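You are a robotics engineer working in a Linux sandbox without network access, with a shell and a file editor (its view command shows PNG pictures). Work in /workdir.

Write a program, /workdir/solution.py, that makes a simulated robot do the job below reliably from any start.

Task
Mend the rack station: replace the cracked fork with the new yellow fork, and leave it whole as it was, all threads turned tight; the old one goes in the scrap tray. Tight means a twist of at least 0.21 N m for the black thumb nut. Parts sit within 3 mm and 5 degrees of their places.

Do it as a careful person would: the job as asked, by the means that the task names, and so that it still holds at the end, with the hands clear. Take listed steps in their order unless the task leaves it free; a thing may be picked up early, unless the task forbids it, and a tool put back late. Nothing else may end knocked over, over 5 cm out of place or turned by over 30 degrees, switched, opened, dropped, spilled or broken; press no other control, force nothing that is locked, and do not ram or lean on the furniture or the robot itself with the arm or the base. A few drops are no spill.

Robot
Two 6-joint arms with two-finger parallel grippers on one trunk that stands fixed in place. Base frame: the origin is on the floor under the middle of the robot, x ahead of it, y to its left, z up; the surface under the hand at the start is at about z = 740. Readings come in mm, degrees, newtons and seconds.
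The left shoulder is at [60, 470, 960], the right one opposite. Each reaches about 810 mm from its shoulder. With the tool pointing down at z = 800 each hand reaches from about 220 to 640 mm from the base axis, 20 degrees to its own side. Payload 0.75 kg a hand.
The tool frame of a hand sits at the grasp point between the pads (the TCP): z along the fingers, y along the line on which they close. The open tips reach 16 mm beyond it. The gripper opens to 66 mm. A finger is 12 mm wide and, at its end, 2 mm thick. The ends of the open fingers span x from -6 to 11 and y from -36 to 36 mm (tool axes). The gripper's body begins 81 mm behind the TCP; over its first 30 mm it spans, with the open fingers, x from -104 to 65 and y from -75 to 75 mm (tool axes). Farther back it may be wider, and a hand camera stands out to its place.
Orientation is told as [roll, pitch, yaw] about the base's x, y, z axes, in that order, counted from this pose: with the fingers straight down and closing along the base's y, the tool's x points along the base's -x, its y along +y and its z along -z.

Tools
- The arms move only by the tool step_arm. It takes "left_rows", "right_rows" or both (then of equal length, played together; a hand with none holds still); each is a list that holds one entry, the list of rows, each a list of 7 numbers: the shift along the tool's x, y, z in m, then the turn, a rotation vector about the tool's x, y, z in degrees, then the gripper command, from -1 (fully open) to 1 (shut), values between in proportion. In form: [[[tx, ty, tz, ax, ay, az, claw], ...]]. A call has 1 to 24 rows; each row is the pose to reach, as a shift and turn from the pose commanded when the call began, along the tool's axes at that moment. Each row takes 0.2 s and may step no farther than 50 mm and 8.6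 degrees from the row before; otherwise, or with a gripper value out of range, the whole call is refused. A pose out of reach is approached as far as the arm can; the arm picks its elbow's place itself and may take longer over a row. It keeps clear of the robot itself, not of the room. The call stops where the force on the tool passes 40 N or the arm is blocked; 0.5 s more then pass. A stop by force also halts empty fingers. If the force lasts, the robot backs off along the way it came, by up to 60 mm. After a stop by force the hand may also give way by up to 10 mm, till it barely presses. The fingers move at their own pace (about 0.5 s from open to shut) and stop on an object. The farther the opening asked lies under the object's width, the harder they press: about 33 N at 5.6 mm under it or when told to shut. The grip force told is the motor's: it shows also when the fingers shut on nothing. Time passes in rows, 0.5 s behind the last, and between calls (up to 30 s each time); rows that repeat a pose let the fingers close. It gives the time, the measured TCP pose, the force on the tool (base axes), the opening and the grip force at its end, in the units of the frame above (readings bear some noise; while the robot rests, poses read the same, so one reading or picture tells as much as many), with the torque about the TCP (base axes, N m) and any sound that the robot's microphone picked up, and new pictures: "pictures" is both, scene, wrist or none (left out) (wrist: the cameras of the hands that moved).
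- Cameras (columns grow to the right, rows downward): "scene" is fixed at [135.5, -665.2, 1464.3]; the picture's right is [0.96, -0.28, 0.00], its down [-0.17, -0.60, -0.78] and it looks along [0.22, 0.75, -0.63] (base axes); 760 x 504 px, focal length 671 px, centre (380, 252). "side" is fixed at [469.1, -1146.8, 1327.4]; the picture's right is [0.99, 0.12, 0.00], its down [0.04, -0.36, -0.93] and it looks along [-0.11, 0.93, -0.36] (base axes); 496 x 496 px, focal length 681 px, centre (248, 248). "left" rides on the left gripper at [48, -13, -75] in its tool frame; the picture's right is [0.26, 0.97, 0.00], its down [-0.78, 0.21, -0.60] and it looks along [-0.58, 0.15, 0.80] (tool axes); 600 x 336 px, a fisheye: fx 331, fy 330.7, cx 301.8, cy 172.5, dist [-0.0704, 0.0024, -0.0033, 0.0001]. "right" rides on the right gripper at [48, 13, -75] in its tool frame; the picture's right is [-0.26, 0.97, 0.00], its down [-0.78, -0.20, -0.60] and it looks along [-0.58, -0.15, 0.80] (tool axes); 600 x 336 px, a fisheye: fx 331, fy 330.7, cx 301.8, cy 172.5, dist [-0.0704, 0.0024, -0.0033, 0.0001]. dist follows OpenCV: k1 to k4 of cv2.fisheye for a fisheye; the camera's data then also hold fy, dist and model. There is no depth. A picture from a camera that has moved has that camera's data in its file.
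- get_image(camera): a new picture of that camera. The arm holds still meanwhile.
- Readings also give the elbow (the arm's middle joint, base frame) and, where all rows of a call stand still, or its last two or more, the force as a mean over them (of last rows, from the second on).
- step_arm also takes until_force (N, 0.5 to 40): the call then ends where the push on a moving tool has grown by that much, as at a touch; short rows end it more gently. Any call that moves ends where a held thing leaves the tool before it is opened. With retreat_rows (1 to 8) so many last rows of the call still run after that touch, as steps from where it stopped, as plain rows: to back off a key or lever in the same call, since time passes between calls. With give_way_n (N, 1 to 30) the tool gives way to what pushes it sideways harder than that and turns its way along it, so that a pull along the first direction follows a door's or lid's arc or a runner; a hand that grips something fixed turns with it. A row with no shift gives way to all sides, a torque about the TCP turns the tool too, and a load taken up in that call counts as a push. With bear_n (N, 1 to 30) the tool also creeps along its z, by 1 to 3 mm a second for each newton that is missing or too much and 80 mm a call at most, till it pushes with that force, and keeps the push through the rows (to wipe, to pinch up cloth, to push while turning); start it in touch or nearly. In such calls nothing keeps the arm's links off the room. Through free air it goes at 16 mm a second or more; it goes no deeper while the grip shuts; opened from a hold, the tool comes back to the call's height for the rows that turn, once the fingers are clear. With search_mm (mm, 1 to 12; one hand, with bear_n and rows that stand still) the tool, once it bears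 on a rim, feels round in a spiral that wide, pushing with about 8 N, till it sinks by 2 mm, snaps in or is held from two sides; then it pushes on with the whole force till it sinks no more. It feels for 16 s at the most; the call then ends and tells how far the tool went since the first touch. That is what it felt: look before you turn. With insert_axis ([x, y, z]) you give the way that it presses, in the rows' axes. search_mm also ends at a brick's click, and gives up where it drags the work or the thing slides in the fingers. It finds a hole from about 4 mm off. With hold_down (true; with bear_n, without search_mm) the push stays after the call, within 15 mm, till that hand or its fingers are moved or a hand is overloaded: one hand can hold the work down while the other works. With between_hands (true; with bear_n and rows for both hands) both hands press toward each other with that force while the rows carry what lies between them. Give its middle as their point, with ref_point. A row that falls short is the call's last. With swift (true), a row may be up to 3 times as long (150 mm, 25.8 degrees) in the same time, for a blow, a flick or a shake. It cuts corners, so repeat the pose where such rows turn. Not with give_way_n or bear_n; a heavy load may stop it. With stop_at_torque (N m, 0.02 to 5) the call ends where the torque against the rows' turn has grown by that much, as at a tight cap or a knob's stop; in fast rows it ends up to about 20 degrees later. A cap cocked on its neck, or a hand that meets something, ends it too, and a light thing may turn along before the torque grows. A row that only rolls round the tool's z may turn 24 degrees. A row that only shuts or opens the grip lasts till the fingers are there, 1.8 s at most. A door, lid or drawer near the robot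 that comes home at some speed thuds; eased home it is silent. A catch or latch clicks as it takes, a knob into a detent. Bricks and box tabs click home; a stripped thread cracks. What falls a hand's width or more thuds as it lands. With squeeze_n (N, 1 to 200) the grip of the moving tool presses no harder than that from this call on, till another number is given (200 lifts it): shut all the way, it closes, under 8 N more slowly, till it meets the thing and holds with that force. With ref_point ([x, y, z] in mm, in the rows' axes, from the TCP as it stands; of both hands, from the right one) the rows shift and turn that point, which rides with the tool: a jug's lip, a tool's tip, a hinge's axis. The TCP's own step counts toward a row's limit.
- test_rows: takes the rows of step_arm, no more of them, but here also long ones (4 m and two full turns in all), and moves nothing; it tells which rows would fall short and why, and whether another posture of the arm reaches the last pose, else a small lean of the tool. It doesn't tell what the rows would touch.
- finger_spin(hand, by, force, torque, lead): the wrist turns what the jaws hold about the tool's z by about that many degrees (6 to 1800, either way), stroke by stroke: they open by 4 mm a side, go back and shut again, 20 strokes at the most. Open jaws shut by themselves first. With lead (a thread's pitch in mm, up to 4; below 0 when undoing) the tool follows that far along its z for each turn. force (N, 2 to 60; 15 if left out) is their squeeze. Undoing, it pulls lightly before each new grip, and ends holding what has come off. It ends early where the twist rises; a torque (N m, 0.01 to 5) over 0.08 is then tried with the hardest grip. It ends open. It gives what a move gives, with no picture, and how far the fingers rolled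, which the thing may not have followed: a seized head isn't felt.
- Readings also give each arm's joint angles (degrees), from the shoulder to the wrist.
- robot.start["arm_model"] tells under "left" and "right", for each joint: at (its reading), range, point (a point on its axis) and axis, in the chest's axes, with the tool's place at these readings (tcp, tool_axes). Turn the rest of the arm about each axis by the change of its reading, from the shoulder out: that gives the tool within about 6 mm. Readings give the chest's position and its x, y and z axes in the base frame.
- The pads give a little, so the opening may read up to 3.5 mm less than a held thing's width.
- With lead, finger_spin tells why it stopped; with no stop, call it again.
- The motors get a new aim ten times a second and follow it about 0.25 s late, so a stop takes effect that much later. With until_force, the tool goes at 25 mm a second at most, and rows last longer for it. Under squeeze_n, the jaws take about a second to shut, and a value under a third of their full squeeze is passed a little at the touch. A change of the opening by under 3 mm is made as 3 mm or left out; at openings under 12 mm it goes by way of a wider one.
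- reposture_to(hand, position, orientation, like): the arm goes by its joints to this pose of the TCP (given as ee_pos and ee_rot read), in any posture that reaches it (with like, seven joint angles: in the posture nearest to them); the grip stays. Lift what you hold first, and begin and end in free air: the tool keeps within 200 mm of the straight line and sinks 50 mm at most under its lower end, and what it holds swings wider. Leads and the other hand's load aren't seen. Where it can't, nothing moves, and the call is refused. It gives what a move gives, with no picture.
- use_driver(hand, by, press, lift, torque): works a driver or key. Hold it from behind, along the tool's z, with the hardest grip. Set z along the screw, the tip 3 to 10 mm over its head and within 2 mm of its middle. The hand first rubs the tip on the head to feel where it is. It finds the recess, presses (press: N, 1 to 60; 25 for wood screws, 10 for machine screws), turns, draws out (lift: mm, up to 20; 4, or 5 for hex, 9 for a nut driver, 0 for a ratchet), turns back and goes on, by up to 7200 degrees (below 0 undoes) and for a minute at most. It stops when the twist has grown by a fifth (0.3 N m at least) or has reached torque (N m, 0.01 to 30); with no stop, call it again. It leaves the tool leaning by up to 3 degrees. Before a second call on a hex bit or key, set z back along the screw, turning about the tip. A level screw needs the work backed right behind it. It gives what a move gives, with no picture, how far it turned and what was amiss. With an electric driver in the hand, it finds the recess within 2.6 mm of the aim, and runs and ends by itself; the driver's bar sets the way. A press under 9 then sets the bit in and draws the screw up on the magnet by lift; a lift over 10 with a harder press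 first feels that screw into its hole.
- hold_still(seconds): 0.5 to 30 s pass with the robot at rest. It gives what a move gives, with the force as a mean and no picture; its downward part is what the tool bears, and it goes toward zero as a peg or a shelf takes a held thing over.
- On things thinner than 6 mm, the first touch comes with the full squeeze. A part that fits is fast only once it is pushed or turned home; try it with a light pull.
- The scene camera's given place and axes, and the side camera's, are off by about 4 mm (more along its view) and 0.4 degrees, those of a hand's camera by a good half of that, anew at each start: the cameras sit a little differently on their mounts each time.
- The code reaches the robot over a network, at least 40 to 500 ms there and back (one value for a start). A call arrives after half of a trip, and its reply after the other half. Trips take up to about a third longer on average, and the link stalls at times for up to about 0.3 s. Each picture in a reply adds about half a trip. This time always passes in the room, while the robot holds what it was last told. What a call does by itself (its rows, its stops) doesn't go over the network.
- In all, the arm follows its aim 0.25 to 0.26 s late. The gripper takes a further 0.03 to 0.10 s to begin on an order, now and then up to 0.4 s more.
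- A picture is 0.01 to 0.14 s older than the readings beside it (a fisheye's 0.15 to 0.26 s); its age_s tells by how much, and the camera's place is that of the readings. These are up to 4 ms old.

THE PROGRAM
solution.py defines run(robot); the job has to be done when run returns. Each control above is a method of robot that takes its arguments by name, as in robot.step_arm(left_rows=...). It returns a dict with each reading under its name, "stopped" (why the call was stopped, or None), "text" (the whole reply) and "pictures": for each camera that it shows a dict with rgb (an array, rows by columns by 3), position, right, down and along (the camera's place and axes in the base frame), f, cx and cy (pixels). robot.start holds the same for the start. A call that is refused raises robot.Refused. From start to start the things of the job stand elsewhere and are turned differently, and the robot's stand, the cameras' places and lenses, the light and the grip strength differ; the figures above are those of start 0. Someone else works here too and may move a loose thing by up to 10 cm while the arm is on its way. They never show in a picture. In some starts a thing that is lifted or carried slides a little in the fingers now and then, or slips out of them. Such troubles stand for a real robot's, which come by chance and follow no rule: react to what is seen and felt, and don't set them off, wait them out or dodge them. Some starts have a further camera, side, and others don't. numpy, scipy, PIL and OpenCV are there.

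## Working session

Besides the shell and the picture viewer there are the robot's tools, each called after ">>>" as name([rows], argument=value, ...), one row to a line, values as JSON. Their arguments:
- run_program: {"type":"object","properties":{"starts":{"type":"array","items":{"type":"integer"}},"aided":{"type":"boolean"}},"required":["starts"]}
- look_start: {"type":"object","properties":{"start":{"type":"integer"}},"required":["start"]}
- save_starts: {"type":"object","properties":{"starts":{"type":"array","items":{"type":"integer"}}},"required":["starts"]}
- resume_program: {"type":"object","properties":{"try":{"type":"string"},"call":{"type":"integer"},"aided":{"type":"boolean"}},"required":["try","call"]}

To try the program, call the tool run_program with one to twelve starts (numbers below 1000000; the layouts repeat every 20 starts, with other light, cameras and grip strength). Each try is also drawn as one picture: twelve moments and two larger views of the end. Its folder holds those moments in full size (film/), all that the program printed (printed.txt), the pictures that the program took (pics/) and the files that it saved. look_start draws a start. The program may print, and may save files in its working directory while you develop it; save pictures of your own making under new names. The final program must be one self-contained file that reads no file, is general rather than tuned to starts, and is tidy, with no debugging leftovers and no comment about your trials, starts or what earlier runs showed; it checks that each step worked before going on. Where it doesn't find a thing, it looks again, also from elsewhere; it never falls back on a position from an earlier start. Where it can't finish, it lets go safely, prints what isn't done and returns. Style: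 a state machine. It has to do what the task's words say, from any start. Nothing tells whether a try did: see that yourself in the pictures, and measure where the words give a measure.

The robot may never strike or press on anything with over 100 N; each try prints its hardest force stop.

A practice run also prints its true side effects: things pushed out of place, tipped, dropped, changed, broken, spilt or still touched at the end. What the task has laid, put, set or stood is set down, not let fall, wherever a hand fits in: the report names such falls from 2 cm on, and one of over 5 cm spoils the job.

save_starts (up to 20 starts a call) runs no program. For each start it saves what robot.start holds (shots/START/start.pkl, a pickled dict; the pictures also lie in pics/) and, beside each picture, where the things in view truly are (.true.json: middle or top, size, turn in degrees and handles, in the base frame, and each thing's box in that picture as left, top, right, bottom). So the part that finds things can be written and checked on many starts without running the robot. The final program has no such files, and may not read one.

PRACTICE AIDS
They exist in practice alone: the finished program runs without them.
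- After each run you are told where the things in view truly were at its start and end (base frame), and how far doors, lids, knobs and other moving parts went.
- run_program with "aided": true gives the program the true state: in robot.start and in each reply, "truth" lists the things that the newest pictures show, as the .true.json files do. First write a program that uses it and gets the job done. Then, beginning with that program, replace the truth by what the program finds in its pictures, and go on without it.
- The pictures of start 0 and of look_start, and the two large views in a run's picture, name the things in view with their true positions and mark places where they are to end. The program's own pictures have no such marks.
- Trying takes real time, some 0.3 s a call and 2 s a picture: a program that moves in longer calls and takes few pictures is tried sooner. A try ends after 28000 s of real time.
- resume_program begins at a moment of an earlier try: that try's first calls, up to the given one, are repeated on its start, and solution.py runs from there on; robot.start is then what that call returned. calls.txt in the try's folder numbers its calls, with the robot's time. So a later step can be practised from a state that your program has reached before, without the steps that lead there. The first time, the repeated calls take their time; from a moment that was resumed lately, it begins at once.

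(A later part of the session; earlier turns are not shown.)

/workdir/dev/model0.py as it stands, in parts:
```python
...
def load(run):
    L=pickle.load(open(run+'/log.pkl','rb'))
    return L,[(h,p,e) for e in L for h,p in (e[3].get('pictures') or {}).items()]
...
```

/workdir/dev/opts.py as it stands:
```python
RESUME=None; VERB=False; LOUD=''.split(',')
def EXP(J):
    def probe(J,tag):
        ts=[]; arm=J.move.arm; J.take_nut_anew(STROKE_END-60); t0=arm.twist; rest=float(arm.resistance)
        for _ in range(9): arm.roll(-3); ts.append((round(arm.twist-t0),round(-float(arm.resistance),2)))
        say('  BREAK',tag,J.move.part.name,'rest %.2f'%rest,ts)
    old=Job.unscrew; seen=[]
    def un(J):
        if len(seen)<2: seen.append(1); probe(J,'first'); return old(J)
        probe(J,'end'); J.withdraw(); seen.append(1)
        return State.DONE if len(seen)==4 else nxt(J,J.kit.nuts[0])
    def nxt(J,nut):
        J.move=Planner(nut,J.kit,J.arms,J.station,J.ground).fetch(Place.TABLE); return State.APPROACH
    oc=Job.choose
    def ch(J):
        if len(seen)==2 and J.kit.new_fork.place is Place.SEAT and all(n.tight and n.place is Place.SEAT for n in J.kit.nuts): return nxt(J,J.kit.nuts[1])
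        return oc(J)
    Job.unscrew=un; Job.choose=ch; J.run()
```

```bash
cd /workdir && cat dev/p65_kit.py dev/p7_plan.py
```

```text
# --------------------------------------------------------------------------
# The loose parts
# --------------------------------------------------------------------------

Place = Enum("Place", "SEAT TABLE TRAY HAND ASTRAY LOST")


class Setback(Exception):
    """A step has not worked out."""


class DeadEnd(Setback):
    """A step has failed in a way that another try will hardly mend."""


@dataclass(eq=False)
class Part:
    """A loose thing: what is known of its kind, and where it is believed to be."""
    name: str
    shape: Shape
    period: int = 360           # the turn after which it looks the same; zero if it is round
    tint: tuple = None
    seat: np.ndarray = None     # its pose in the station's frame
    lead: float = 0.0           # the height over its seat at which it meets its pins or studs
    rest: float = 0.0           # the height over its seat at which it lies until it is screwed down
    width: float = 0.0
    opening: float = FULL_GAP
    grips: list = ()            # poses of the tool in its frame, the better ones first
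    pinches: list = ()          # more of them, for when it has gone astray
    lies: tuple = (0,)          # the tips at which it may come to lie after a fall, the likelier ones first
    lays: tuple = (0,)          # the tips at which it may be laid down, each a step farther from upright
    sames: list = ()            # its own turns that cannot be told apart
    twins: list = ()            # its own turns that only a close look tells apart
    place: Place = Place.LOST
    at: np.ndarray = None
    tight: bool = True
    run_down: bool = True
    failures: int = 0

    @property
    def cloud(self):
        return self.shape.points[::3]

    @property
    def group(self):
        return [(self.shape, pose())]

    @property
    def top(self):
        return self.shape.points[:, 2].max()

    @property
    def lift(self):
        """How far it must rise from its seat to come free."""
        return self.lead + 8

    def middle(self, at=None):
        return carry(self.at if at is None else at, self.shape.middle)

    def width_in(self, grip):
        return self.top if abs(grip[2, 1]) > 0.7 else self.width

    def alike(self, at):
        """Of the poses that look the same as this one: the one most like its last, if possible top side up."""
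        last = pose() if self.at is None else self.at
        poses = [at] + [at @ same for same in self.sames]
        return max(poses, key=lambda at: 3 * at[2, 2] + np.sum(at[:3, :3] * last[:3, :3]))


def flipped(height):
    """Upside down in the room between zero and this height."""
    return raised(tipped(180), height)


def fork_part(name, shape, tint):
    grips = [hand_at(-18, 0, 20, 0, 20), hand_at(-22, 0, 18.5, 180, -18), hand_at(-28, 0, 19, 0),
             hand_at(-30, 0, 19, 180), hand_at(-16, 0, 20, 0, 32), hand_at(-20, 0, 20, 180, 20),
             hand_at(-20, 0, 18.5, 0, -18)]
    grips += [pinch_at(x, 0, 5.3, yaw, lean) for x, lean, yaw in product((-24, -42), (10, -8), (0, 180))]
    pinches = [pinch_at(x, 0, 6.5, yaw, lean) for x, yaw, lean in product((-20, -45, 10), (0, 180), range(0, 360, 10))]
    return Part(name, shape, tint=tint, seat=pose((0, 0, BLOCK_TOP)), lead=PIN_TOP - BLOCK_TOP, width=55.0,
                grips=grips, pinches=pinches, lies=(0, 90, 180, 35, -35, 140, -140), lays=(0, 90, 180),
                twins=[flipped(12) @ rolled(180)])


def bar_part():
    grips = [pinch_at(0, 5 * side, 6.3, -90 * side, lean) for lean, side in product((0, 14, 28, -12), (1, -1))]
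    pinches = [inv(BAR.lying(tip)) @ pinch_at(0, y, 13 if tip else 6.3, yaw, lean)
               for tip, y, yaw, lean in product((0, 90, -90), (0, 20, -20, 38, -38), (90, -90), (0, 20, -20, 40))]
    return Part("the clamp bar", BAR, 180, seat=pose((0, 0, BAR_SEAT)), lead=STUD_TOP - BAR_SEAT, width=23.6,
                opening=40.0, grips=grips, pinches=pinches, lies=(0, 90), lays=(0, 50, -50),
                sames=[rolled(180), flipped(12), flipped(12) @ rolled(180)])


def nut_part(name, side):
    grips = [pinch_at(0, 0, 12, way * yaw, lean) for yaw, lean, way in product((50, 20, 80), (0, 24), (1, -1))]
    pinches = [pinch_at(0, 0, z, yaw, lean) for z, yaw, lean in product((12, 10), (0, 180), range(0, 360, 6))]
    return Part(name, NUT, 0, seat=pose((0, side * STUD_Y, NUT_SEAT)), lead=STUD_TOP - NUT_SEAT, rest=8.0, width=28.6,
                opening=44.0, grips=grips, pinches=pinches, lies=(0, 90, 180, 42), lays=(0, 15, 95, 180),
                twins=[flipped(26.1)])


def holder_part():
    grips = [pinch_at(0, 0, 62.5, way * yaw, lean)
             for yaw, lean, way in product((60, 30, 90, 0, 135), (0, 20), (1, -1))]
    pinches = [pinch_at(0, 0, 65, yaw, way * lean)
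               for yaw, lean, way in product(range(0, 360, 15), range(30, 80, 8), (1, -1))]
    return Part("the tool holder", HOLDER, 180, seat=pose((SLOT_X, 0, HOLDER_SEAT)), width=29.5, grips=grips,
                pinches=pinches, lies=(0, 90, 105), sames=[rolled(180)],
                twins=[rolled(angle) for angle in range(15, 180, 15)])


class Kit:
    """All loose things of the job."""

    def __init__(self):
        self.tray = Part("the scrap tray", TRAY, 180, RED, sames=[rolled(180)])
        self.old_fork = fork_part("the cracked fork", OLD_FORK, OCHRE)
        self.new_fork = fork_part("the yellow fork", NEW_FORK, YELLOW)
        self.bar = bar_part()
        self.nuts = [nut_part("the right nut", -1), nut_part("the left nut", 1)]
        self.holder = holder_part()
        self.all = [self.old_fork, self.new_fork, self.bar, *self.nuts, self.holder, self.tray]

    def those(self, *places):
        return [part for part in self.all if part.place in places]

    def things(self, *but):
        return [(part.shape, part.at) for part in self.those(Place.SEAT, Place.TABLE, Place.TRAY, Place.ASTRAY)
                if part not in but]

    def undone(self):
        """The parts that are not where they belong, each with its goal, in the order of the work."""
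        goals = [(part, Place.SEAT) for part in (self.new_fork, self.bar, *self.nuts[::-1], self.holder)]
        return [(part, goal) for part, goal in [(self.old_fork, Place.TRAY), *goals] if part.place is not goal]

    def nut_to_turn(self):
        """Over the new fork and the bar: a nut that only lies on its stud, else the higher loose one if both are on."""
        if not self.new_fork.place is self.bar.place is Place.SEAT:
            return None
        loose = [nut for nut in self.nuts if nut.place is Place.SEAT and not nut.tight]
        if not all(nut.place is Place.SEAT for nut in self.nuts):
            loose = [nut for nut in loose if not nut.run_down]
        return max(loose, key=lambda nut: nut.at[2, 3], default=None)

    def need(self):
        """The part that has to move next and its goal, or None. What covers an empty seat has to come off first."""
        covers = []
        if self.new_fork.place is not Place.SEAT:
            covers = [self.holder, *self.nuts, self.bar]
        elif self.bar.place is not Place.SEAT:
            covers = self.nuts
        needs = [(part, Place.TABLE) for part in covers if part.place is Place.SEAT] + self.undone()
        return needs[0] if needs else None


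# --------------------------------------------------------------------------
# The choice of arm, grip and place for each move
# --------------------------------------------------------------------------

BETWEEN_ARMS = pose((320, 0, TABLE_Z))
EASY_REACH = 550.0
SPINNING_GRIP = hand_at(0, 0, 25, 0)
ALL_TURNS = sorted(range(-165, 181, 15), key=abs)
RIGHTS_ITSELF = 55


@dataclass
class Move:
    """One part's way from its start to a target; grip is the tool's pose in the part's frame."""
    part: Part
    arm: Arm
    grip: np.ndarray
    opening: float
    start: np.ndarray
    goal: Place
    target: np.ndarray
    lay: float = None           # for a part that has gone astray, the tip at which it is laid down

    @property
    def width(self):
        return self.part.width_in(self.grip)


def headroom(tool, gap):
    """How well a hand stays off the table; a millimetre at its fingers counts as ten at its body."""
    body, tips = (np.min(points @ tool[2, :3]) + tool[2, 3] - TABLE_Z for points in (HAND_BODY, finger_points(gap)))
    return min(body, 10 * tips)


class Planner:
    """Finds a way for one part among all the others. Variants and repeated failures shuffle the choices."""

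    def __init__(self, part, kit, arms, station, ground, variant=0):
        self.part, self.kit, self.arms, self.station, self.variant = part, kit, arms, station, variant
        self.relief = Relief(ground, [(BASE, station)] + kit.things(part))
        self.seat = station @ part.seat
        self.unease = min(max(part.failures - 1, 0), 3)
        self.extra = 0

    def dice(self, count):
        seed = self.variant, self.kit.all.index(self.part), self.part.failures
        return np.random.default_rng(seed).normal(size=count)

    def ranked(self, choices, costs, shuffle):
        """The choices by rising cost, each cost off by chance by about shuffle."""
        return [choices[k] for k in np.argsort(costs + shuffle * self.dice(len(choices)), kind="stable")]

    def opening(self, grip):
        """How wide the fingers go around the part: barely so where there is little room."""
        part = self.part
        return part.width_in(grip) + (part.opening - part.width if self.extra >= 0 or part.place is Place.SEAT else 8)

    def can(self, arm, at, grip, lift=12.0):
        """Whether the arm can hold the part so at this pose, and lift it."""
        tool = at @ grip
        return (arm.chain.stretch(tool) < WRIST_REACH + 25 and self.relief.admits(tool, self.opening(grip), self.extra)
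                and arm.reaches(tool, lift))

    def holds(self):
        """Each arm with each grip, the better ones first: an arm near its full stretch is unsteady."""
        def stretch(arm, grip):
            return arm.chain.stretch(self.seat @ grip)

        if self.part.shape is NUT and self.part.place is Place.SEAT:
            arm = min(self.arms, key=lambda arm: stretch(arm, SPINNING_GRIP))
            facing = np.sign(self.seat[1, 3] - arm.chain.shoulder[1])
            tools = [self.seat @ rolled(facing * yaw) @ SPINNING_GRIP for yaw in (50, 20, 80)]
            return [(arm, inv(self.seat) @ arm.within_reach(tool, self.part.lift)) for tool in tools]
        holds = [(arm, grip) for grip in self.part.grips for arm in self.arms]
        stretches = np.array([stretch(*hold) for hold in holds])
        costs = np.arange(len(holds)) // 2 / 4 + np.maximum(stretches - EASY_REACH, 0) / 15 + stretches / 1000
        return self.ranked(holds, costs, self.unease)

    def starts(self, at, holds, seated=False):
        """The holds that can take the part at this pose, each with that pose as a round part is turned for it."""
        poses = [at] if self.part.period or seated else [at @ rolled(angle) for angle in ALL_TURNS]
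        poses.sort(key=lambda at: round(abs(at[2, 1]), 1))
        for arm, grip in holds:
            for at in poses:
                if self.can(arm, at, grip, self.part.lift if seated else 12.0):
                    yield arm, grip, at
                    break

    def targets(self, goal, tip):
        """The poses that the part may be put in, tipped by so much, the better ones first."""
        part = self.part
        if goal is Place.SEAT:
            return [self.seat]
        if goal is Place.TRAY:
            spots, margin = carry(self.kit.tray.at, sheet(-36, 36, -16, 16, TRAY_FLOOR, 9)), 8
            spots = self.ranked(spots, np.linalg.norm(spots - self.kit.tray.at[:3, 3], axis=1), 10 * self.unease)
        else:
            spots, margin = self.free_spots(), 16 + self.extra
        heading = np.degrees(np.arctan2(-part.at[0, 1], part.at[1, 1]))
        turns = ALL_TURNS[:1 if part.shape is HOLDER and part.place is Place.SEAT else None]
        turned = [rolled(heading + angle) @ part.shape.lying(tip) for angle in turns]
        clouds = [carry(at, part.cloud) for at in turned]
        return (pose(spot) @ at for spot in spots for at, cloud in zip(turned, clouds)
                if self.relief.room(cloud + spot, margin) > -0.5)

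    def free_spots(self):
        """Bare spots around the station: near it for low parts, away from all work for the tall holder."""
        x, y = self.station[:2, 3]
        spots = grid(x - 210, x + 31, y - 285, y + 271, 15)

        def away(at):
            return np.linalg.norm(spots - at[:3, 3], axis=1)

        if self.part.shape is HOLDER:
            work = [self.station, self.kit.tray.at, pose(self.kit.new_fork.middle())]
            costs = -np.min([away(at) for at in work], axis=0) - 0.5 * away(BETWEEN_ARMS)
        elif self.part.shape in (OLD_FORK, NEW_FORK):
            costs = away(BETWEEN_ARMS)
        else:
            costs = away(self.seat) + 2 * np.maximum(170 - away(BETWEEN_ARMS), 0)
        needed = (self.kit.need() or [self.part])[0]
        if needed is not self.part and needed.place is not Place.SEAT:
            costs += 4 * np.maximum(170 - away(pose(needed.middle())), 0)
        return [spot for spot in self.ranked(spots, costs, 25 * (self.variant + self.unease))
                if self.relief.room(spot[None], 44 if self.part.shape is HOLDER else 30) > -0.5]

    def ends(self, goal, holds, tip=0):
        """Each target with each of the holds that can bring the part there."""
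        for target in self.targets(goal, tip) if holds else ():
            for hold in holds:
                if self.can(hold[0], target, hold[1], self.part.lift if goal is Place.SEAT else 12.0):
                    yield hold, target

    def fetch(self, goal):
        """The move that brings the part to the goal, or to a spot on the table from where another hold can."""
        part, holds, seated = self.part, self.holds(), self.part.place is Place.SEAT
        for relay, self.extra in ((False, 10), (False, 0), (True, 10), (True, 0), (False, -4), (True, -4)):
            starts = list(self.starts(self.seat if seated else part.at, holds, seated))
            later = [hold for hold in holds if relay and any(self.ends(goal, [hold]))]
            if relay and not later:
                continue
            for (arm, grip, at), target in self.ends(Place.TABLE if relay else goal, starts):
                if not relay or any(self.starts(target, later)):
                    return Move(part, arm, grip, self.opening(grip), at, Place.TABLE if relay else goal, target)
        return None

    def tipping_holds(self, at, tip):
        """The holds that keep the hand off the table at this pose and at that tip, the roomier ones first."""
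        part = self.part
        lie, grips = raised(part.shape.lying(tip), TABLE_Z), part.grips + part.pinches
        poses = [at] if part.period else [at @ rolled(angle) for angle in ALL_TURNS]
        rooms = np.array([min(headroom(lie @ grip, gap), max(headroom(at @ grip, gap) for at in poses))
                          for grip, gap in ((grip, part.width_in(grip) + 10) for grip in grips)])
        choices = self.ranked(list(zip(grips, rooms)), -rooms, 5 * self.unease)
        return [(arm, grip) for grip, room in choices if room > 4 for arm in self.arms]

    def righting(self):
        """The move that lays a stray part where the next can take it: upright, or else a step nearer to that."""
        part = self.part
        aims = [(Place.TRAY, tip, 0) for tip in (0, 180) if part.shape is OLD_FORK]
        aims += [(Place.TABLE, tip, nearer) for tip, nearer in zip(part.lays, (0, *part.lays))]
        for goal, tip, nearer in aims:
            holds, lie = self.tipping_holds(part.at, tip), part.shape.lying(tip)
            if tip > RIGHTS_ITSELF:
                settling, later = pose(), self.tipping_holds(raised(lie, TABLE_Z), nearer)[:12]
            else:
                settling, later = inv(lie) @ part.shape.lying(0), self.holds()
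            for self.extra in (10, 0, -4):
                starts = list(islice(self.starts(part.at, holds), 12))
                for (arm, grip, at), target in islice(self.ends(goal, starts, tip), 0, 2500, 5):
                    if goal is Place.TRAY or any(self.starts(target @ settling, later)):
                        return Move(part, arm, grip, self.opening(grip), at, goal, target, tip)
        return None

    def put_away(self, move, grip):
        """The target for the part as it is held: the move's own, if that will do."""
        wished, self.extra = move.target, -4
        grip = inv(wished) @ raised(wished @ grip, 4)
        if self.relief.room(carry(wished, self.part.cloud), 6) > -0.5:
            for _, _, target in self.starts(wished, [(move.arm, grip)]):
                return target
        for self.extra in (10, 0, -4):
            for _, target in self.ends(move.goal, [(move.arm, grip)], move.lay or 0):
                return target
        raise Setback(f"there is no room for {self.part.name}")


def rehearse(kit, arms, station, ground, variant, first=None):
    """Plays the rest of the job through in thought, after a first need if given: the moves, and whether they end it."""
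    states = [(part.place, part.at) for part in kit.all]
    moves, need = [], first or kit.need()
    while need and len(moves) < 16:
        part, goal = need
        planner = Planner(part, kit, arms, station, ground, variant)
        move = None if part.place is Place.ASTRAY else planner.fetch(goal)
        if move is None and part.place is not Place.SEAT and part.at is states[kit.all.index(part)][1]:
            move = planner.righting()
        if move is None:
            break
        moves.append(move)
        part.place = move.goal
        part.at = upright(*move.target[:2, 3], TABLE_Z, yaw_of(move.target)) if move.lay else move.target
        need = kit.need()
    for part, (place, at) in zip(kit.all, states):
        part.place, part.at = place, at
    return moves, need is None


def next_move(kit, arms, station, ground):
    """The move that rights the topmost stray part; else the first of a way that ends the job, or gets farthest."""
    for part in sorted(kit.those(Place.ASTRAY), key=lambda part: -part.middle()[2]):
        move = Planner(part, kit, arms, station, ground).righting()
        if move:
            return move
    nut = kit.nut_to_turn()
    first = (nut, Place.SEAT) if nut else None
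    parked = [part for part in kit.those(Place.TABLE)[::-1] if part is not kit.tray]
    trials = [(variant, first) for variant in range(6)]
    trials += [(variant, (part, Place.TABLE)) for variant in (0, 1, 3) for part in parked]
    best = []
    for variant, opening in trials:
        moves, whole = rehearse(kit, arms, station, ground, variant, opening)
        if whole:
            return moves[0]
        if opening == first and len(moves) > len(best):
            best = moves
    if not best:
        raise DeadEnd(f"no hand can move {(first or kit.need())[0].name}")
    return best[0]
```

```bash
cd /workdir && ls runs 2>/dev/null | tail -8; cat dev/tr.py; cat dev/o.sh; cat dev/ev.sh; cat dev/rec.py
```

```text
043_start42
043_start44
043_start45
043_start48
044_start60
044_start63
044_start66
044_start72
# python dev/tr.py RUN side name a b
import pickle,sys,glob,numpy as np
L=pickle.load(open(glob.glob('/workdir/runs/%s/log.pkl'%sys.argv[1])[0],'rb')); s=sys.argv[2]
for i in range(int(sys.argv[4]),int(sys.argv[5])+1):
    n,k,r=L[i]
    t=[([int(x) for x in t['centre']],int(t['yaw']),t['tilt']) for t in r.get('truth',[]) if sys.argv[3] in t['name']]
    if n=='step_arm' and s+'_rows' in k:
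        tx=r['text']; j=tx.find('out of reach')
        print(i,r['time_s'],len(k[s+'_rows'][0]),r[s+'_ee_pos'],r[s+'_finger_gap'],r.get('sound') or '',*t,*(r[s+'_joint angles'],tx[j+46:j+170].split('\n')[0]) if j>0 else '')
sed 's/  */ /g; s/\.0,/,/g; s/\.0\]/]/g; s/\[ /[/g; s/ \]/]/g; s/(the readings.*//; s/the force on the tool passed its limit/FORCE/' /workdir/runs/$1*/out.txt | cut -c1-${2:-170}
# sh dev/ev.sh RUN_startS [before] [after] : lines round setbacks
sh /workdir/dev/o.sh $1 | grep -B${2:-3} -A${3:-6} SETBACK


# ---- development wrapper ----
import pickle as _pk, traceback as _tb, sys as _sys, io as _io, os as _os, glob as _glob, time as _time
np.set_printoptions(precision=1,suppress=True,linewidth=200)
_out=open('out.txt','w')
def tilt_of(a): return float(np.degrees(np.arccos(np.clip(abs(a[2, 2]), 0, 1))))
class _Rec:
    def __init__(s,r,start,n0=0): s.__dict__.update(r=r,start=start,log=[('start',{},start)],n0=n0,last=r.start,seen={})
    @property
    def n(s): return s.n0+len(s.log)-1
    def __getattr__(s,n):
        a=getattr(s.r,n)
        if n=='Refused': return a
        def f(**k):
            res=a(**k); s.log.append((n,k,res)); s.__dict__['last']={**s.last,**res}
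            if res.get('stopped') and 'torque grew' not in res['stopped'] or res.get('sound'): say('  !',str(res.get('stopped'))[:90],res.get('sound') or '')
            if 'out of reach' in res.get('text',''): say('  ! out of reach')
            return res
        return f
def say(*a): print(REC.n,*[('%.2f'%x if isinstance(x,(float,np.floating)) else x) for x in a],file=_out,flush=True)
def _nm(J,shape): return {BASE:'base',NUT:'nut',BAR:'bar',OLD_FORK:'old',NEW_FORK:'new',HOLDER:'holder',TRAY:'tray'}.get(shape,'fingers')
_TN={'old':'cracked fork','new':'yellow fork','bar':'clamp bar','nut':'black thumb nut','holder':'empty tool holder','tray':'scrap tray'}
def _truth(J,part,at):
    T=REC.last.get('truth') or []; S0=getattr(J,'S0',None)
    c=[t for t in T if t['name']==_TN[_nm(J,part.shape)]]
    if not c or S0 is None: return ''
    mid=carry(S0@inv(J.station)@at,part.shape.middle); t=min(c,key=lambda t:np.linalg.norm(t['centre']-mid))
    return 'true-belief %s yaw %.0f tilt %.0f/%.0f'%(np.round(t['centre']-mid).astype(int),wrap(t['yaw']+90-yaw_of(S0@inv(J.station)@at),180) if part.period else 0,t['tilt'],tilt_of(at))
def _odd(J):
    r=[]
    for t in REC.last.get('truth',[]):
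        c=[p for p in J.kit.all if _TN[_nm(J,p.shape)]==t['name'] and p.at is not None and p.place is not Place.LOST]
        if t['name'] in _TN.values() and not any(np.linalg.norm(carry(J.S0@inv(J.station)@p.at,p.shape.middle)-t['centre'])<5 and t['tilt']<5 for p in c):
            r.append('%s %s yaw %d tilt %d'%(t['name'],carry(inv(J.S0),t['centre']).astype(int),t['yaw'],t['tilt']))
    return r
def _patch(cls,name):
    def deco(f):
        old=getattr(cls,name); setattr(cls,name,lambda *a,**k:f(old,*a,**k))
    return deco
@_patch(Arm,'sight')
def _(old,arm,view,group,at,*a,**k):
    t0=arm.tool; r=old(arm,view,group,at,*a,**k); nm=_nm(JOB,group[0][0]); d=between(t0,arm.tool)
    if nm=='base':
        if r[1].count>20 and (r[1].score<.42 or np.abs(d).max()>2 and STATE not in('SURVEY','APPROACH')) or VERB: say('  see',arm.side[0],r[1].score,r[1].count,d)
    elif nm=='nut' and STATE in LOUD and a and a[0][2,2]>4: say('  gauge',r[1].score,r[1].count,'h',float(JOB.nut_height()),'saw',None if r[0] is None else float(r[0][2,3]-836))
    elif r[0] is None or r[1].score<.52 or np.abs(between(at,r[0])).max()>2.5 or VERB: say('  '+nm,r[1].score,r[1].count,None if r[0] is None else between(at,r[0])[[0,1,5]],d if np.abs(d).max()>1 else '')
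    return r
@_patch(Job,'watch_load')
def _(old,J,arm,view,load):
    h=J.held; old(J,arm,view,load); d=between(h,J.held); back=inv(arm.tool@arm.mount); at=inv(arm.mount)@J.held
    e=Edges(view,load.group,at,[(s,back@p) for s,p in J.things()]); sc=e.score(at)
    if VERB or sc<.45 or np.abs(d).max()>2.5: say('  held',sc,len(e.points),d,_truth(J,load,arm.tool@J.held))
@_patch(Job,'pick_out')
def _(old,J,view,camera,group,*a,**k):
    r=old(J,view,camera,group,*a,**k); (VERB or STATE!='SURVEY' or STATE in LOUD) and say('  pick',_nm(J,group[0][0]),r[1],None if r[0] is None else (r[0][:2,3],round(yaw_of(r[0])))); return r
def _rel(J):
    m=J.move; arm=m.arm
    if m.part.place is Place.HAND: return 'part',between(pose(),inv(m.target)@arm.tool@J.held)
    return 'tool',between(pose(),inv(m.part.at@m.grip)@arm.tool)[:3]
@_patch(Job,'go')
def _(old,J,arm,target,**k):
    try: old(J,arm,target,**k)
    finally:
        if (VERB or STATE in LOUD) and J.move and k.get('pace',30)<3: say('  go' if k.get('free') is False else '  fly',_rel(J)[1],'lag %.1f'%between(arm.tool,target)[2])
@_patch(Arm,'settle')
def _(old,arm,target,*a,**k):
    n=REC.n; r=old(arm,target,*a,**k)
    if VERB or REC.n-n>5: say('  settle',REC.n-n,between(arm.tool,target))
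    return r
@_patch(Arm,'roll')
def _(old,arm,angle,*a,**k):
    t=arm.twist; r=old(arm,angle,*a,**k)
    if arm.gap<35 and (VERB or STATE in LOUD): say('  roll %.0f got %.1f'%(angle,arm.twist-t),'T',float(arm.resistance),'e5 %.1f'%yaw_of(inv(arm.read)@arm.aim),'z',float((inv(JOB.station)@arm.tool)[2,3]),'gap',arm.gap)
    return r
@_patch(Job,'is_missing')
def _(old,J,part,sights,least=.5):
    fits=[locate(v,part.group,inv(c)@part.at,turned_doubt(PLACE_DOUBT,inv(c)),seen_from(c,J.things(part))) for v,c in sights]
    sc=[f.score for f in fits if f.count>=25]; r=old(J,part,sights,least)
    if sc and (max(sc)<least+.12 or STATE in LOUD): say('  shows',part.name,['%.2f/%d'%(f.score,f.count) for f in fits],'MISSING' if r else '')
    return r
def _tip(at): return round(float(np.degrees(np.arccos(np.clip(at[2,2],-1,1)))))
@_patch(Finder,'hint')
def _(old,F,sights,*a):
    t0=_time.process_time(); r=old(F,sights,*a); say('  hint',len(sights),None if r is None else (carry(inv(F.station),F.part.middle(r)).astype(int),_tip(r)),'%.0fs'%(_time.process_time()-t0)); return r
@_patch(Finder,'identify')
def _(old,F,hint,sights):
    t0=_time.process_time(); r=old(F,hint,sights); say('  ident',len(sights),float(r[0]),carry(inv(F.station),F.part.middle(r[1])).astype(int),'tip',_tip(r[1]),_truth(JOB,F.part,r[1]),'%.0fs'%(_time.process_time()-t0)); return r
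@_patch(Finder,'note')
def _(old,F,at):
    old(F,at); say('  FOUND',F.part.name,F.part.place.name)
def _objects(J): return dict([('robot',J.robot),('job',J),('kit',J.kit)]+[(a.side,a) for a in J.arms]+[(p.name,p) for p in J.kit.all])
_SKIP=('robot','chain','shape','grips','cloud','arms','kit','all','seat','width','opening','lead_','rest','period','tint','top','name','pinches','lies','lays','sames','twins')
def _snap(J,state):
    objs=_objects(J); ids={id(o):k for k,o in objs.items()}
    data={k:{a:(('MOVE',vars(v)) if isinstance(v,Move) else ('PLACE',v.name) if isinstance(v,Place) else v) for a,v in vars(o).items() if a not in _SKIP and not (a=='lead' and isinstance(o,Part))} for k,o in objs.items() if k not in('robot','kit')}
    class P(_pk.Pickler):
        def persistent_id(s,o): return ids.get(id(o)) or ('@'+o.name if isinstance(o,Place) else None)
    b=_io.BytesIO(); P(b).dump(data); SNAPS[REC.n]=(state.name,b.getvalue())
def _restore(J,blob):
    objs=_objects(J)
    class U(_pk.Unpickler):
        def persistent_load(s,k): return Place[k[1:]] if k[0]=='@' else objs[k]
    for k,d in U(_io.BytesIO(blob)).load().items():
        for a,v in d.items(): setattr(objs[k],a,Move(**v[1]) if isinstance(v,tuple) and v and isinstance(v[0],str) and v[0]=='MOVE' else Place[v[1]] if isinstance(v,tuple) and v and isinstance(v[0],str) and v[0]=='PLACE' else v)
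def _state(st):
    @_patch(Job,st.name.lower())
    def _(old,J):
        global STATE
        STATE=st.name; _snap(J,st); m=J.move; t0=_time.process_time()
        if st.name=='APPROACH':
            gi=[i for i,q in enumerate(m.part.grips) if np.allclose(q,m.grip)] if m.lay is None else 'lay %d leans %.0f %.0f'%(m.lay,tilt_of(m.start@m.grip),tilt_of(m.target@m.grip))
            say('==',m.part.name,m.arm.side,'grip',gi,'~%.0f'%tilt_of(m.grip),'%.0f'%m.arm.chain.stretch(J.station@m.part.seat@m.grip),m.part.place.name,'->',m.goal.name,(inv(J.station)@m.target)[:2,3],'t=%d'%REC.last['time_s'])
        elif st.name not in('CHOOSE','GRASP','SET_DOWN','UNSCREW','SURVEY'): say(st.name)
        try: r=old(J)
        except Exception as e: say('  SETBACK',repr(e)[:200]); raise
        finally:
            if st.name=='SEARCH' and hasattr(J,'S0'): say('  truth',_odd(J))
        if st.name=='SURVEY':
            tr={t['name']:t for t in REC.start.get('truth',[])}
            if 'clamp bar' in tr: J.S0=upright(*tr['clamp bar']['centre'][:2],740)
            cv2.imwrite('ground.png',np.clip(Relief(J.ground,J.things()).heights[0]-740,0,127).astype(np.uint8)[::-1,::-1]*2)
        if st.name in('LOWER_ON','SLIDE_IN') and _truth(J,m.part,m.part.at): say('  placed',between(m.target,m.part.at),_truth(J,m.part,m.part.at))
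        if _time.process_time()-t0>25: say('  cpu',_time.process_time()-t0)
        return r
for _s in State:
    if _s.name!='DONE': _state(_s)
SNAPS={}; STATE=''; EXP=None; FIX=lambda J:None
exec(open('/workdir/dev/opts.py').read())
def run(robot):
    global REC,JOB
    try:
        if RESUME:
            old=_pk.load(open(_glob.glob('/workdir/runs/%s*/snaps.pkl'%RESUME[0])[0],'rb')); name,blob=old['snaps'][RESUME[1]]
            SNAPS.update({k:v for k,v in old['snaps'].items() if k<RESUME[1]})
            REC=_Rec(robot,old['start'],RESUME[1]); JOB=Job(REC); _restore(JOB,blob); FIX(JOB); EXP(JOB) if EXP else JOB.run(State[name])
        else:
            REC=_Rec(robot,robot.start); JOB=Job(REC); EXP(JOB) if EXP else JOB.run()
        say('END t=%d setbacks %d'%(REC.last['time_s'],JOB.setbacks),[p.name for p,g in JOB.kit.undone()] or '')
    except Exception: say(_tb.format_exc()); print(_tb.format_exc()[-900:])
    finally:
        _pk.dump(dict(start=REC.start,snaps=SNAPS),open('snaps.pkl','wb')); _pk.dump([None]*REC.n0+REC.log,open('log.pkl','wb'))
```

```bash
cd /workdir && sh dev/o.sh 044_start63 | head -40; python dev/tr.py 044_start63 right thumb 124 138; echo; sh dev/ev.sh 044_start72 4 10
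```

```text
9 == the tool holder right grip [0] ~0 534 SEAT -> TABLE [-195.3 -284.8] t=18
66 == the right nut right grip [] ~0 540 SEAT -> TABLE [-90.1 -89.9] t=141
87 BREAK first the right nut rest 0.04 [(-2, 0.25), (-5, 0.15), (-8, 0.3), (-11, 0.36), (-14, 0.43), (-17, 0.41), (-20, 0.38), (-23, 0.36), (-26, 0.34)]
134 ! stopped in row 5 (right hand): the held thing left the tool; the commanded pose is now the 
134 SETBACK Setback('the right nut has left the hand')
134 RECOVER
136 SEARCH
142 hint 1 None 4s
142 hint 2 (array([-1, 38, 113]), 90) 4s
147 see l 0.73 698 [0.2 -5. -3.3 -0.4 0.5 0.1]
151 ident 3 0.16 [-26 5 96] tip 42 true-belief [26 43 9] yaw 0 tilt 0/42 10s
156 hint 3 None 4s
157 hint 4 (array([-197, -267, 10]), 0) 5s
179 ident 3 0.33 [-191 -301 120] tip 179 true-belief [191 349 -15] yaw 0 tilt 0/1 9s
182 hint 5 None 5s
184 hint 6 None 5s
186 hint 7 None 3s
192 hint 8 None 4s
194 hint 9 None 4s
196 hint 10 None 3s
200 hint 11 (array([-22, -72, 14]), 90) 3s
218 ident 3 0.46 [-15 -59 100] tip 3 true-belief [16 108 4] yaw 0 tilt 0/3 11s
220 hint 12 None 4s
222 hint 13 None 3s
224 hint 14 None 3s
228 hint 15 None 2s
230 hint 16 None 1s
232 hint 17 None 2s
232 SETBACK DeadEnd('the right nut is nowhere to be seen')
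232 truth ['black thumb nut [-1962 -82 -725] yaw -41 tilt 90']
232 RECOVER
232 SEARCH
238 hint 1 None 4s
238 hint 2 (array([-1, 39, 112]), 90) 4s
249 ident 3 0.30 [11 76 8] tip 180 true-belief [-11 -28 96] yaw 0 tilt 0/0 10s
254 hint 3 None 4s
255 hint 4 None 5s
256 hint 5 None 5s
259 hint 6 None 4s
261 hint 7 None 3s
124 269.9 2 [453.4, -102.3, 867.0] 44.5  ([455, -12, 845], -90, 0) ([455, -108, 852], 34, 0)
125 274.2 17 [454.6, -100.7, 869.4] 44.5  ([455, -12, 845], -90, 0) ([455, -108, 852], 34, 0)
127 279.0 15 [453.9, -101.8, 868.2] 44.5  ([455, -12, 845], -90, 0) ([455, -108, 852], 34, 0)
128 282.9 15 [452.5, -102.0, 870.6] 44.5  ([455, -12, 845], -90, 0) ([455, -108, 852], 34, 0)
129 284.4 2 [453.2, -101.6, 870.6] 28.9  ([455, -12, 845], -90, 0) ([455, -108, 852], 34, 0)
130 288.1 14 [453.7, -102.4, 871.3] 28.9  ([455, -12, 845], -90, 0) ([455, -108, 853], -7, 0)
131 289.8 4 [453.3, -102.2, 880.7] 28.9  ([455, -12, 845], -90, 0) ([455, -108, 862], -7, 0)
132 292.4 8 [453.0, -102.9, 895.2] 28.9  ([455, -12, 845], -90, 0) ([454, -108, 877], -7, 0)
134 295.7 6 [423.2, -114.3, 894.1] 0.0  ([455, -12, 845], -90, 0) ([-61, -230, 61], 12, 81)
135 297.2 2 [423.0, -114.9, 894.0] 43.7  ([455, -12, 845], -90, 0) ([-972, -285, 15], -3, 90)
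136 299.9 9 [421.0, -114.4, 947.1] 43.7  ([455, -12, 845], -90, 0) ([-1500, -147, 15], -41, 90)
137 305.5 23 [223.9, -315.8, 1037.1] 43.7  ([455, -12, 845], -90, 0) ([-1507, -142, 15], -41, 90)
138 307.2 4 [223.4, -313.7, 1029.2] 43.7  ([455, -12, 845], -90, 0) ([-1507, -142, 15], -41, 90)

33 held 0.70 229 [-4.9 1. -0.8 -0.8 -4.7 -0.5] true-belief [0 -1 0] yaw 0 tilt 5/5
68 == the right nut left grip [] ~0 560 SEAT -> TABLE [-74.4 105.4] t=138
89 BREAK first the right nut rest 0.02 [(-2, 0.26), (-5, 0.27), (-8, 0.19), (-11, 0.3), (-14, 0.37), (-17, 0.45), (-20, 0.38), (-23, 0.36), (-26, 0.33)]
135 ! stopped in row 8 (left hand): the held thing left the tool; the commanded pose is now the 
135 SETBACK Setback('the right nut has left the hand')
135 RECOVER
137 SEARCH
144 hint 1 None 3s
144 hint 2 (array([-183, -23, 9]), 0) 4s
150 see r 0.91 150 [-6.1 -2. -4.6 -0.4 0.4 -0.5]
167 ident 3 0.76 [-185 -28 10] tip 180 true-belief [1 1 -1] yaw 0 tilt 180/0 10s
167 FOUND the right nut ASTRAY
167 truth ['yellow fork [-87 227 7] yaw -137 tilt 0', 'black thumb nut [-184 -27 9] yaw 168 tilt 180']
167 == the right nut left grip lay 95 leans 30 55 ~30 573 ASTRAY -> TABLE [-68.7 87.9] t=357
170 nut 0.82 82 [1. 1.4 0.] 
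```

```bash
cd /workdir && for s in 60 66 72; do sh dev/o.sh 044_start$s 220 | grep -E "BREAK|TIGHTEN|RUN_DOWN"; echo; done
```

```text
87 BREAK first the right nut rest -0.05 [(-3, 0.33), (-5, 0.41), (-8, 0.44), (-11, 0.4), (-14, 0.35), (-17, 0.31), (-20, 0.26), (-24, 0.2), (-26, 0.16)]
173 BREAK first the left nut rest 0.01 [(-2, 0.32), (-5, 0.2), (-9, 0.08), (-11, 0.23), (-14, 0.35), (-17, 0.34), (-20, 0.35), (-23, 0.31), (-26, 0.28)]
442 RUN_DOWN
533 RUN_DOWN
586 TIGHTEN
689 TIGHTEN
724 BREAK end the left nut rest 0.14 [(-2, 0.2), (-5, 0.15), (-8, 0.2), (-11, 0.21), (-14, 0.37), (-17, 0.37), (-20, 0.34), (-23, 0.18), (-26, 0.2)]
750 BREAK end the right nut rest 0.12 [(-2, 0.22), (-5, 0.33), (-8, 0.42), (-11, 0.33), (-14, 0.36), (-17, 0.12), (-21, 0.11), (-23, 0.2), (-26, 0.29)]

84 BREAK first the right nut rest 0.05 [(-2, 0.24), (-5, 0.31), (-8, 0.41), (-11, 0.41), (-14, 0.42), (-17, 0.36), (-20, 0.32), (-23, 0.29), (-26, 0.25)]
182 BREAK first the left nut rest 0.04 [(-2, 0.36), (-5, 0.34), (-8, 0.35), (-11, 0.29), (-14, 0.29), (-17, 0.22), (-20, 0.18), (-24, 0.11), (-26, 0.12)]
491 RUN_DOWN
575 RUN_DOWN
635 TIGHTEN
660 TIGHTEN
696 BREAK end the left nut rest 0.06 [(-2, 0.3), (-5, 0.45), (-8, 0.41), (-10, 0.55), (-14, 0.43), (-17, 0.38), (-20, 0.17), (-23, 0.19), (-26, 0.24)]
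719 BREAK end the right nut rest 0.01 [(-2, 0.35), (-5, 0.33), (-8, 0.28), (-11, 0.19), (-14, 0.11), (-17, 0.27), (-20, 0.4), (-23, 0.3), (-26, 0.23)]

89 BREAK first the right nut rest 0.02 [(-2, 0.26), (-5, 0.27), (-8, 0.19), (-11, 0.3), (-14, 0.37), (-17, 0.45), (-20, 0.38), (-23, 0.36), (-26, 0.33)]
319 BREAK first the left nut rest 0.04 [(-3, 0.15), (-5, 0.27), (-8, 0.32), (-11, 0.36), (-14, 0.38), (-17, 0.33), (-20, 0.27), (-23, 0.24), (-26, 0.2)]
593 RUN_DOWN
665 RUN_DOWN
728 TIGHTEN
760 TIGHTEN
795 BREAK end the left nut rest 0.00 [(-2, 0.48), (-5, 0.45), (-8, 0.47), (-11, 0.12), (-14, 0.16), (-17, 0.19), (-20, 0.31), (-23, 0.36), (-26, 0.14)]
818 BREAK end the right nut rest -0.03 [(-2, 0.24), (-5, 0.29), (-8, 0.25), (-11, 0.24), (-14, 0.23), (-17, 0.15), (-20, 0.21), (-23, 0.18), (-26, 0.18)]
```

```bash
cd /workdir && cat > dev/tq.py <<'E'
# python dev/tq.py RUN a b : wrist rolls with torque
import pickle,sys,glob,numpy as np
from scipy.spatial.transform import Rotation as R
L=pickle.load(open(glob.glob('/workdir/runs/%s/log.pkl'%sys.argv[1])[0],'rb'))
last={}
for i in range(int(sys.argv[2]),min(int(sys.argv[3])+1,len(L))):
    n,k,r=L[i]
    if n!='step_arm': continue
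    s='left' if 'left_rows' in k else 'right'
    z=(R.from_euler('xyz',r[s+'_ee_rot'],degrees=True).as_matrix()@np.diag([-1,1,-1]))[:,2]
    q=r[s+'_joint angles'][-1]
    t=[(int(t['centre'][2]),int(t['yaw'])) for t in r.get('truth',[]) if 'thumb' in t['name']]
    if r[s+'_finger_gap']<35: print(i,s[0],'row %.0f'%k[s+'_rows'][0][-1][5],'dq %.1f'%(q-last.get(s,q)),'T %.2f'%(-np.dot(r[s+'_torque'],z)),'gap',r[s+'_finger_gap'],r[s+'_finger_force'],'S' if r['stopped'] else '',t)
    last[s]=q
E
python dev/tq.py 044_start72 728 822
```

```text
735 l row 0 dq 0.0 T -0.00 gap 29.0 33.5  [(848, -7), (846, 107)]
736 l row 160 dq -159.9 T 0.07 gap 29.0 32.8  [(847, -166), (846, 107)]
737 l row 160 dq -159.7 T 0.08 gap 29.0 32.9  [(847, 34), (846, 107)]
741 l row 0 dq 0.4 T -0.05 gap 28.7 33.4  [(847, 34), (846, 107)]
742 l row 160 dq -159.2 T 0.07 gap 28.7 32.7  [(846, -125), (846, 107)]
743 l row 160 dq -160.4 T 0.06 gap 28.7 32.9  [(846, 75), (846, 107)]
747 l row 0 dq 0.0 T 0.00 gap 28.4 32.8  [(846, 75), (846, 107)]
748 l row 160 dq -107.3 T -0.28 gap 28.4 33.0 S [(845, -34), (846, 107)]
749 l row 1 dq 0.3 T 0.05 gap 28.1 33.1  [(845, -34), (846, 107)]
750 l row 5 dq -4.1 T 0.46 gap 28.1 32.7  [(845, -38), (846, 107)]
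751 l row 3 dq -2.9 T 0.46 gap 28.4 32.8  [(845, -40), (846, 107)]
765 l row 0 dq 0.0 T 0.02 gap 29.0 33.0  [(845, -40), (846, 107)]
766 l row 160 dq -18.0 T -0.21 gap 29.0 33.6 S [(845, -40), (846, 89)]
767 l row 1 dq 0.1 T 0.06 gap 29.0 32.9  [(845, -40), (846, 89)]
768 l row 5 dq -4.2 T 0.26 gap 29.0 33.5  [(845, -40), (846, 85)]
769 l row 3 dq -2.7 T 0.32 gap 29.0 33.6  [(845, -40), (846, 83)]
770 l row 3 dq -3.0 T 0.34 gap 29.0 33.1  [(845, -40), (846, 80)]
771 l row 3 dq -3.3 T 0.36 gap 29.0 33.1  [(845, -40), (846, 76)]
772 l row 3 dq -2.9 T 0.41 gap 29.0 33.6  [(845, -40), (846, 74)]
786 l row 0 dq 0.0 T 0.00 gap 28.4 33.1  [(845, -40), (846, 74)]
787 l row -3 dq 1.7 T -0.48 gap 28.4 32.5  [(845, -40), (846, 74)]
788 l row -3 dq 3.2 T -0.45 gap 28.4 32.7  [(845, -39), (846, 74)]
789 l row -3 dq 3.0 T -0.47 gap 28.7 33.1  [(845, -39), (846, 74)]
790 l row -3 dq 3.5 T -0.12 gap 28.4 33.0  [(845, -39), (846, 74)]
791 l row -3 dq 2.9 T -0.16 gap 28.1 32.4  [(845, -39), (846, 74)]
792 l row -3 dq 3.3 T -0.19 gap 27.7 31.5  [(845, -39), (846, 74)]
793 l row -3 dq 2.6 T -0.31 gap 27.7 30.9  [(845, -39), (846, 74)]
794 l row -3 dq 2.8 T -0.36 gap 27.7 30.9  [(845, -39), (846, 74)]
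795 l row -3 dq 3.4 T -0.14 gap 27.4 29.5  [(845, -39), (846, 74)]
809 l row 0 dq 0.0 T -0.03 gap 28.1 32.6  [(845, -39), (846, 74)]
810 l row -3 dq 2.1 T -0.24 gap 28.1 33.2  [(845, -39), (846, 76)]
811 l row -3 dq 3.0 T -0.29 gap 28.1 33.0  [(845, -39), (846, 79)]
812 l row -3 dq 3.0 T -0.25 gap 28.1 32.2  [(845, -39), (846, 82)]
813 l row -3 dq 2.9 T -0.24 gap 28.1 32.3  [(845, -39), (846, 84)]
814 l row -3 dq 3.2 T -0.23 gap 28.1 33.4  [(845, -39), (846, 88)]
815 l row -3 dq 3.0 T -0.15 gap 28.1 32.9  [(845, -39), (846, 91)]
816 l row -3 dq 3.2 T -0.21 gap 28.1 32.8  [(845, -39), (846, 94)]
817 l row -3 dq 2.9 T -0.18 gap 28.1 33.4  [(845, -39), (846, 97)]
818 l row -3 dq 2.7 T -0.18 gap 28.1 32.8  [(845, -39), (846, 99)]
```

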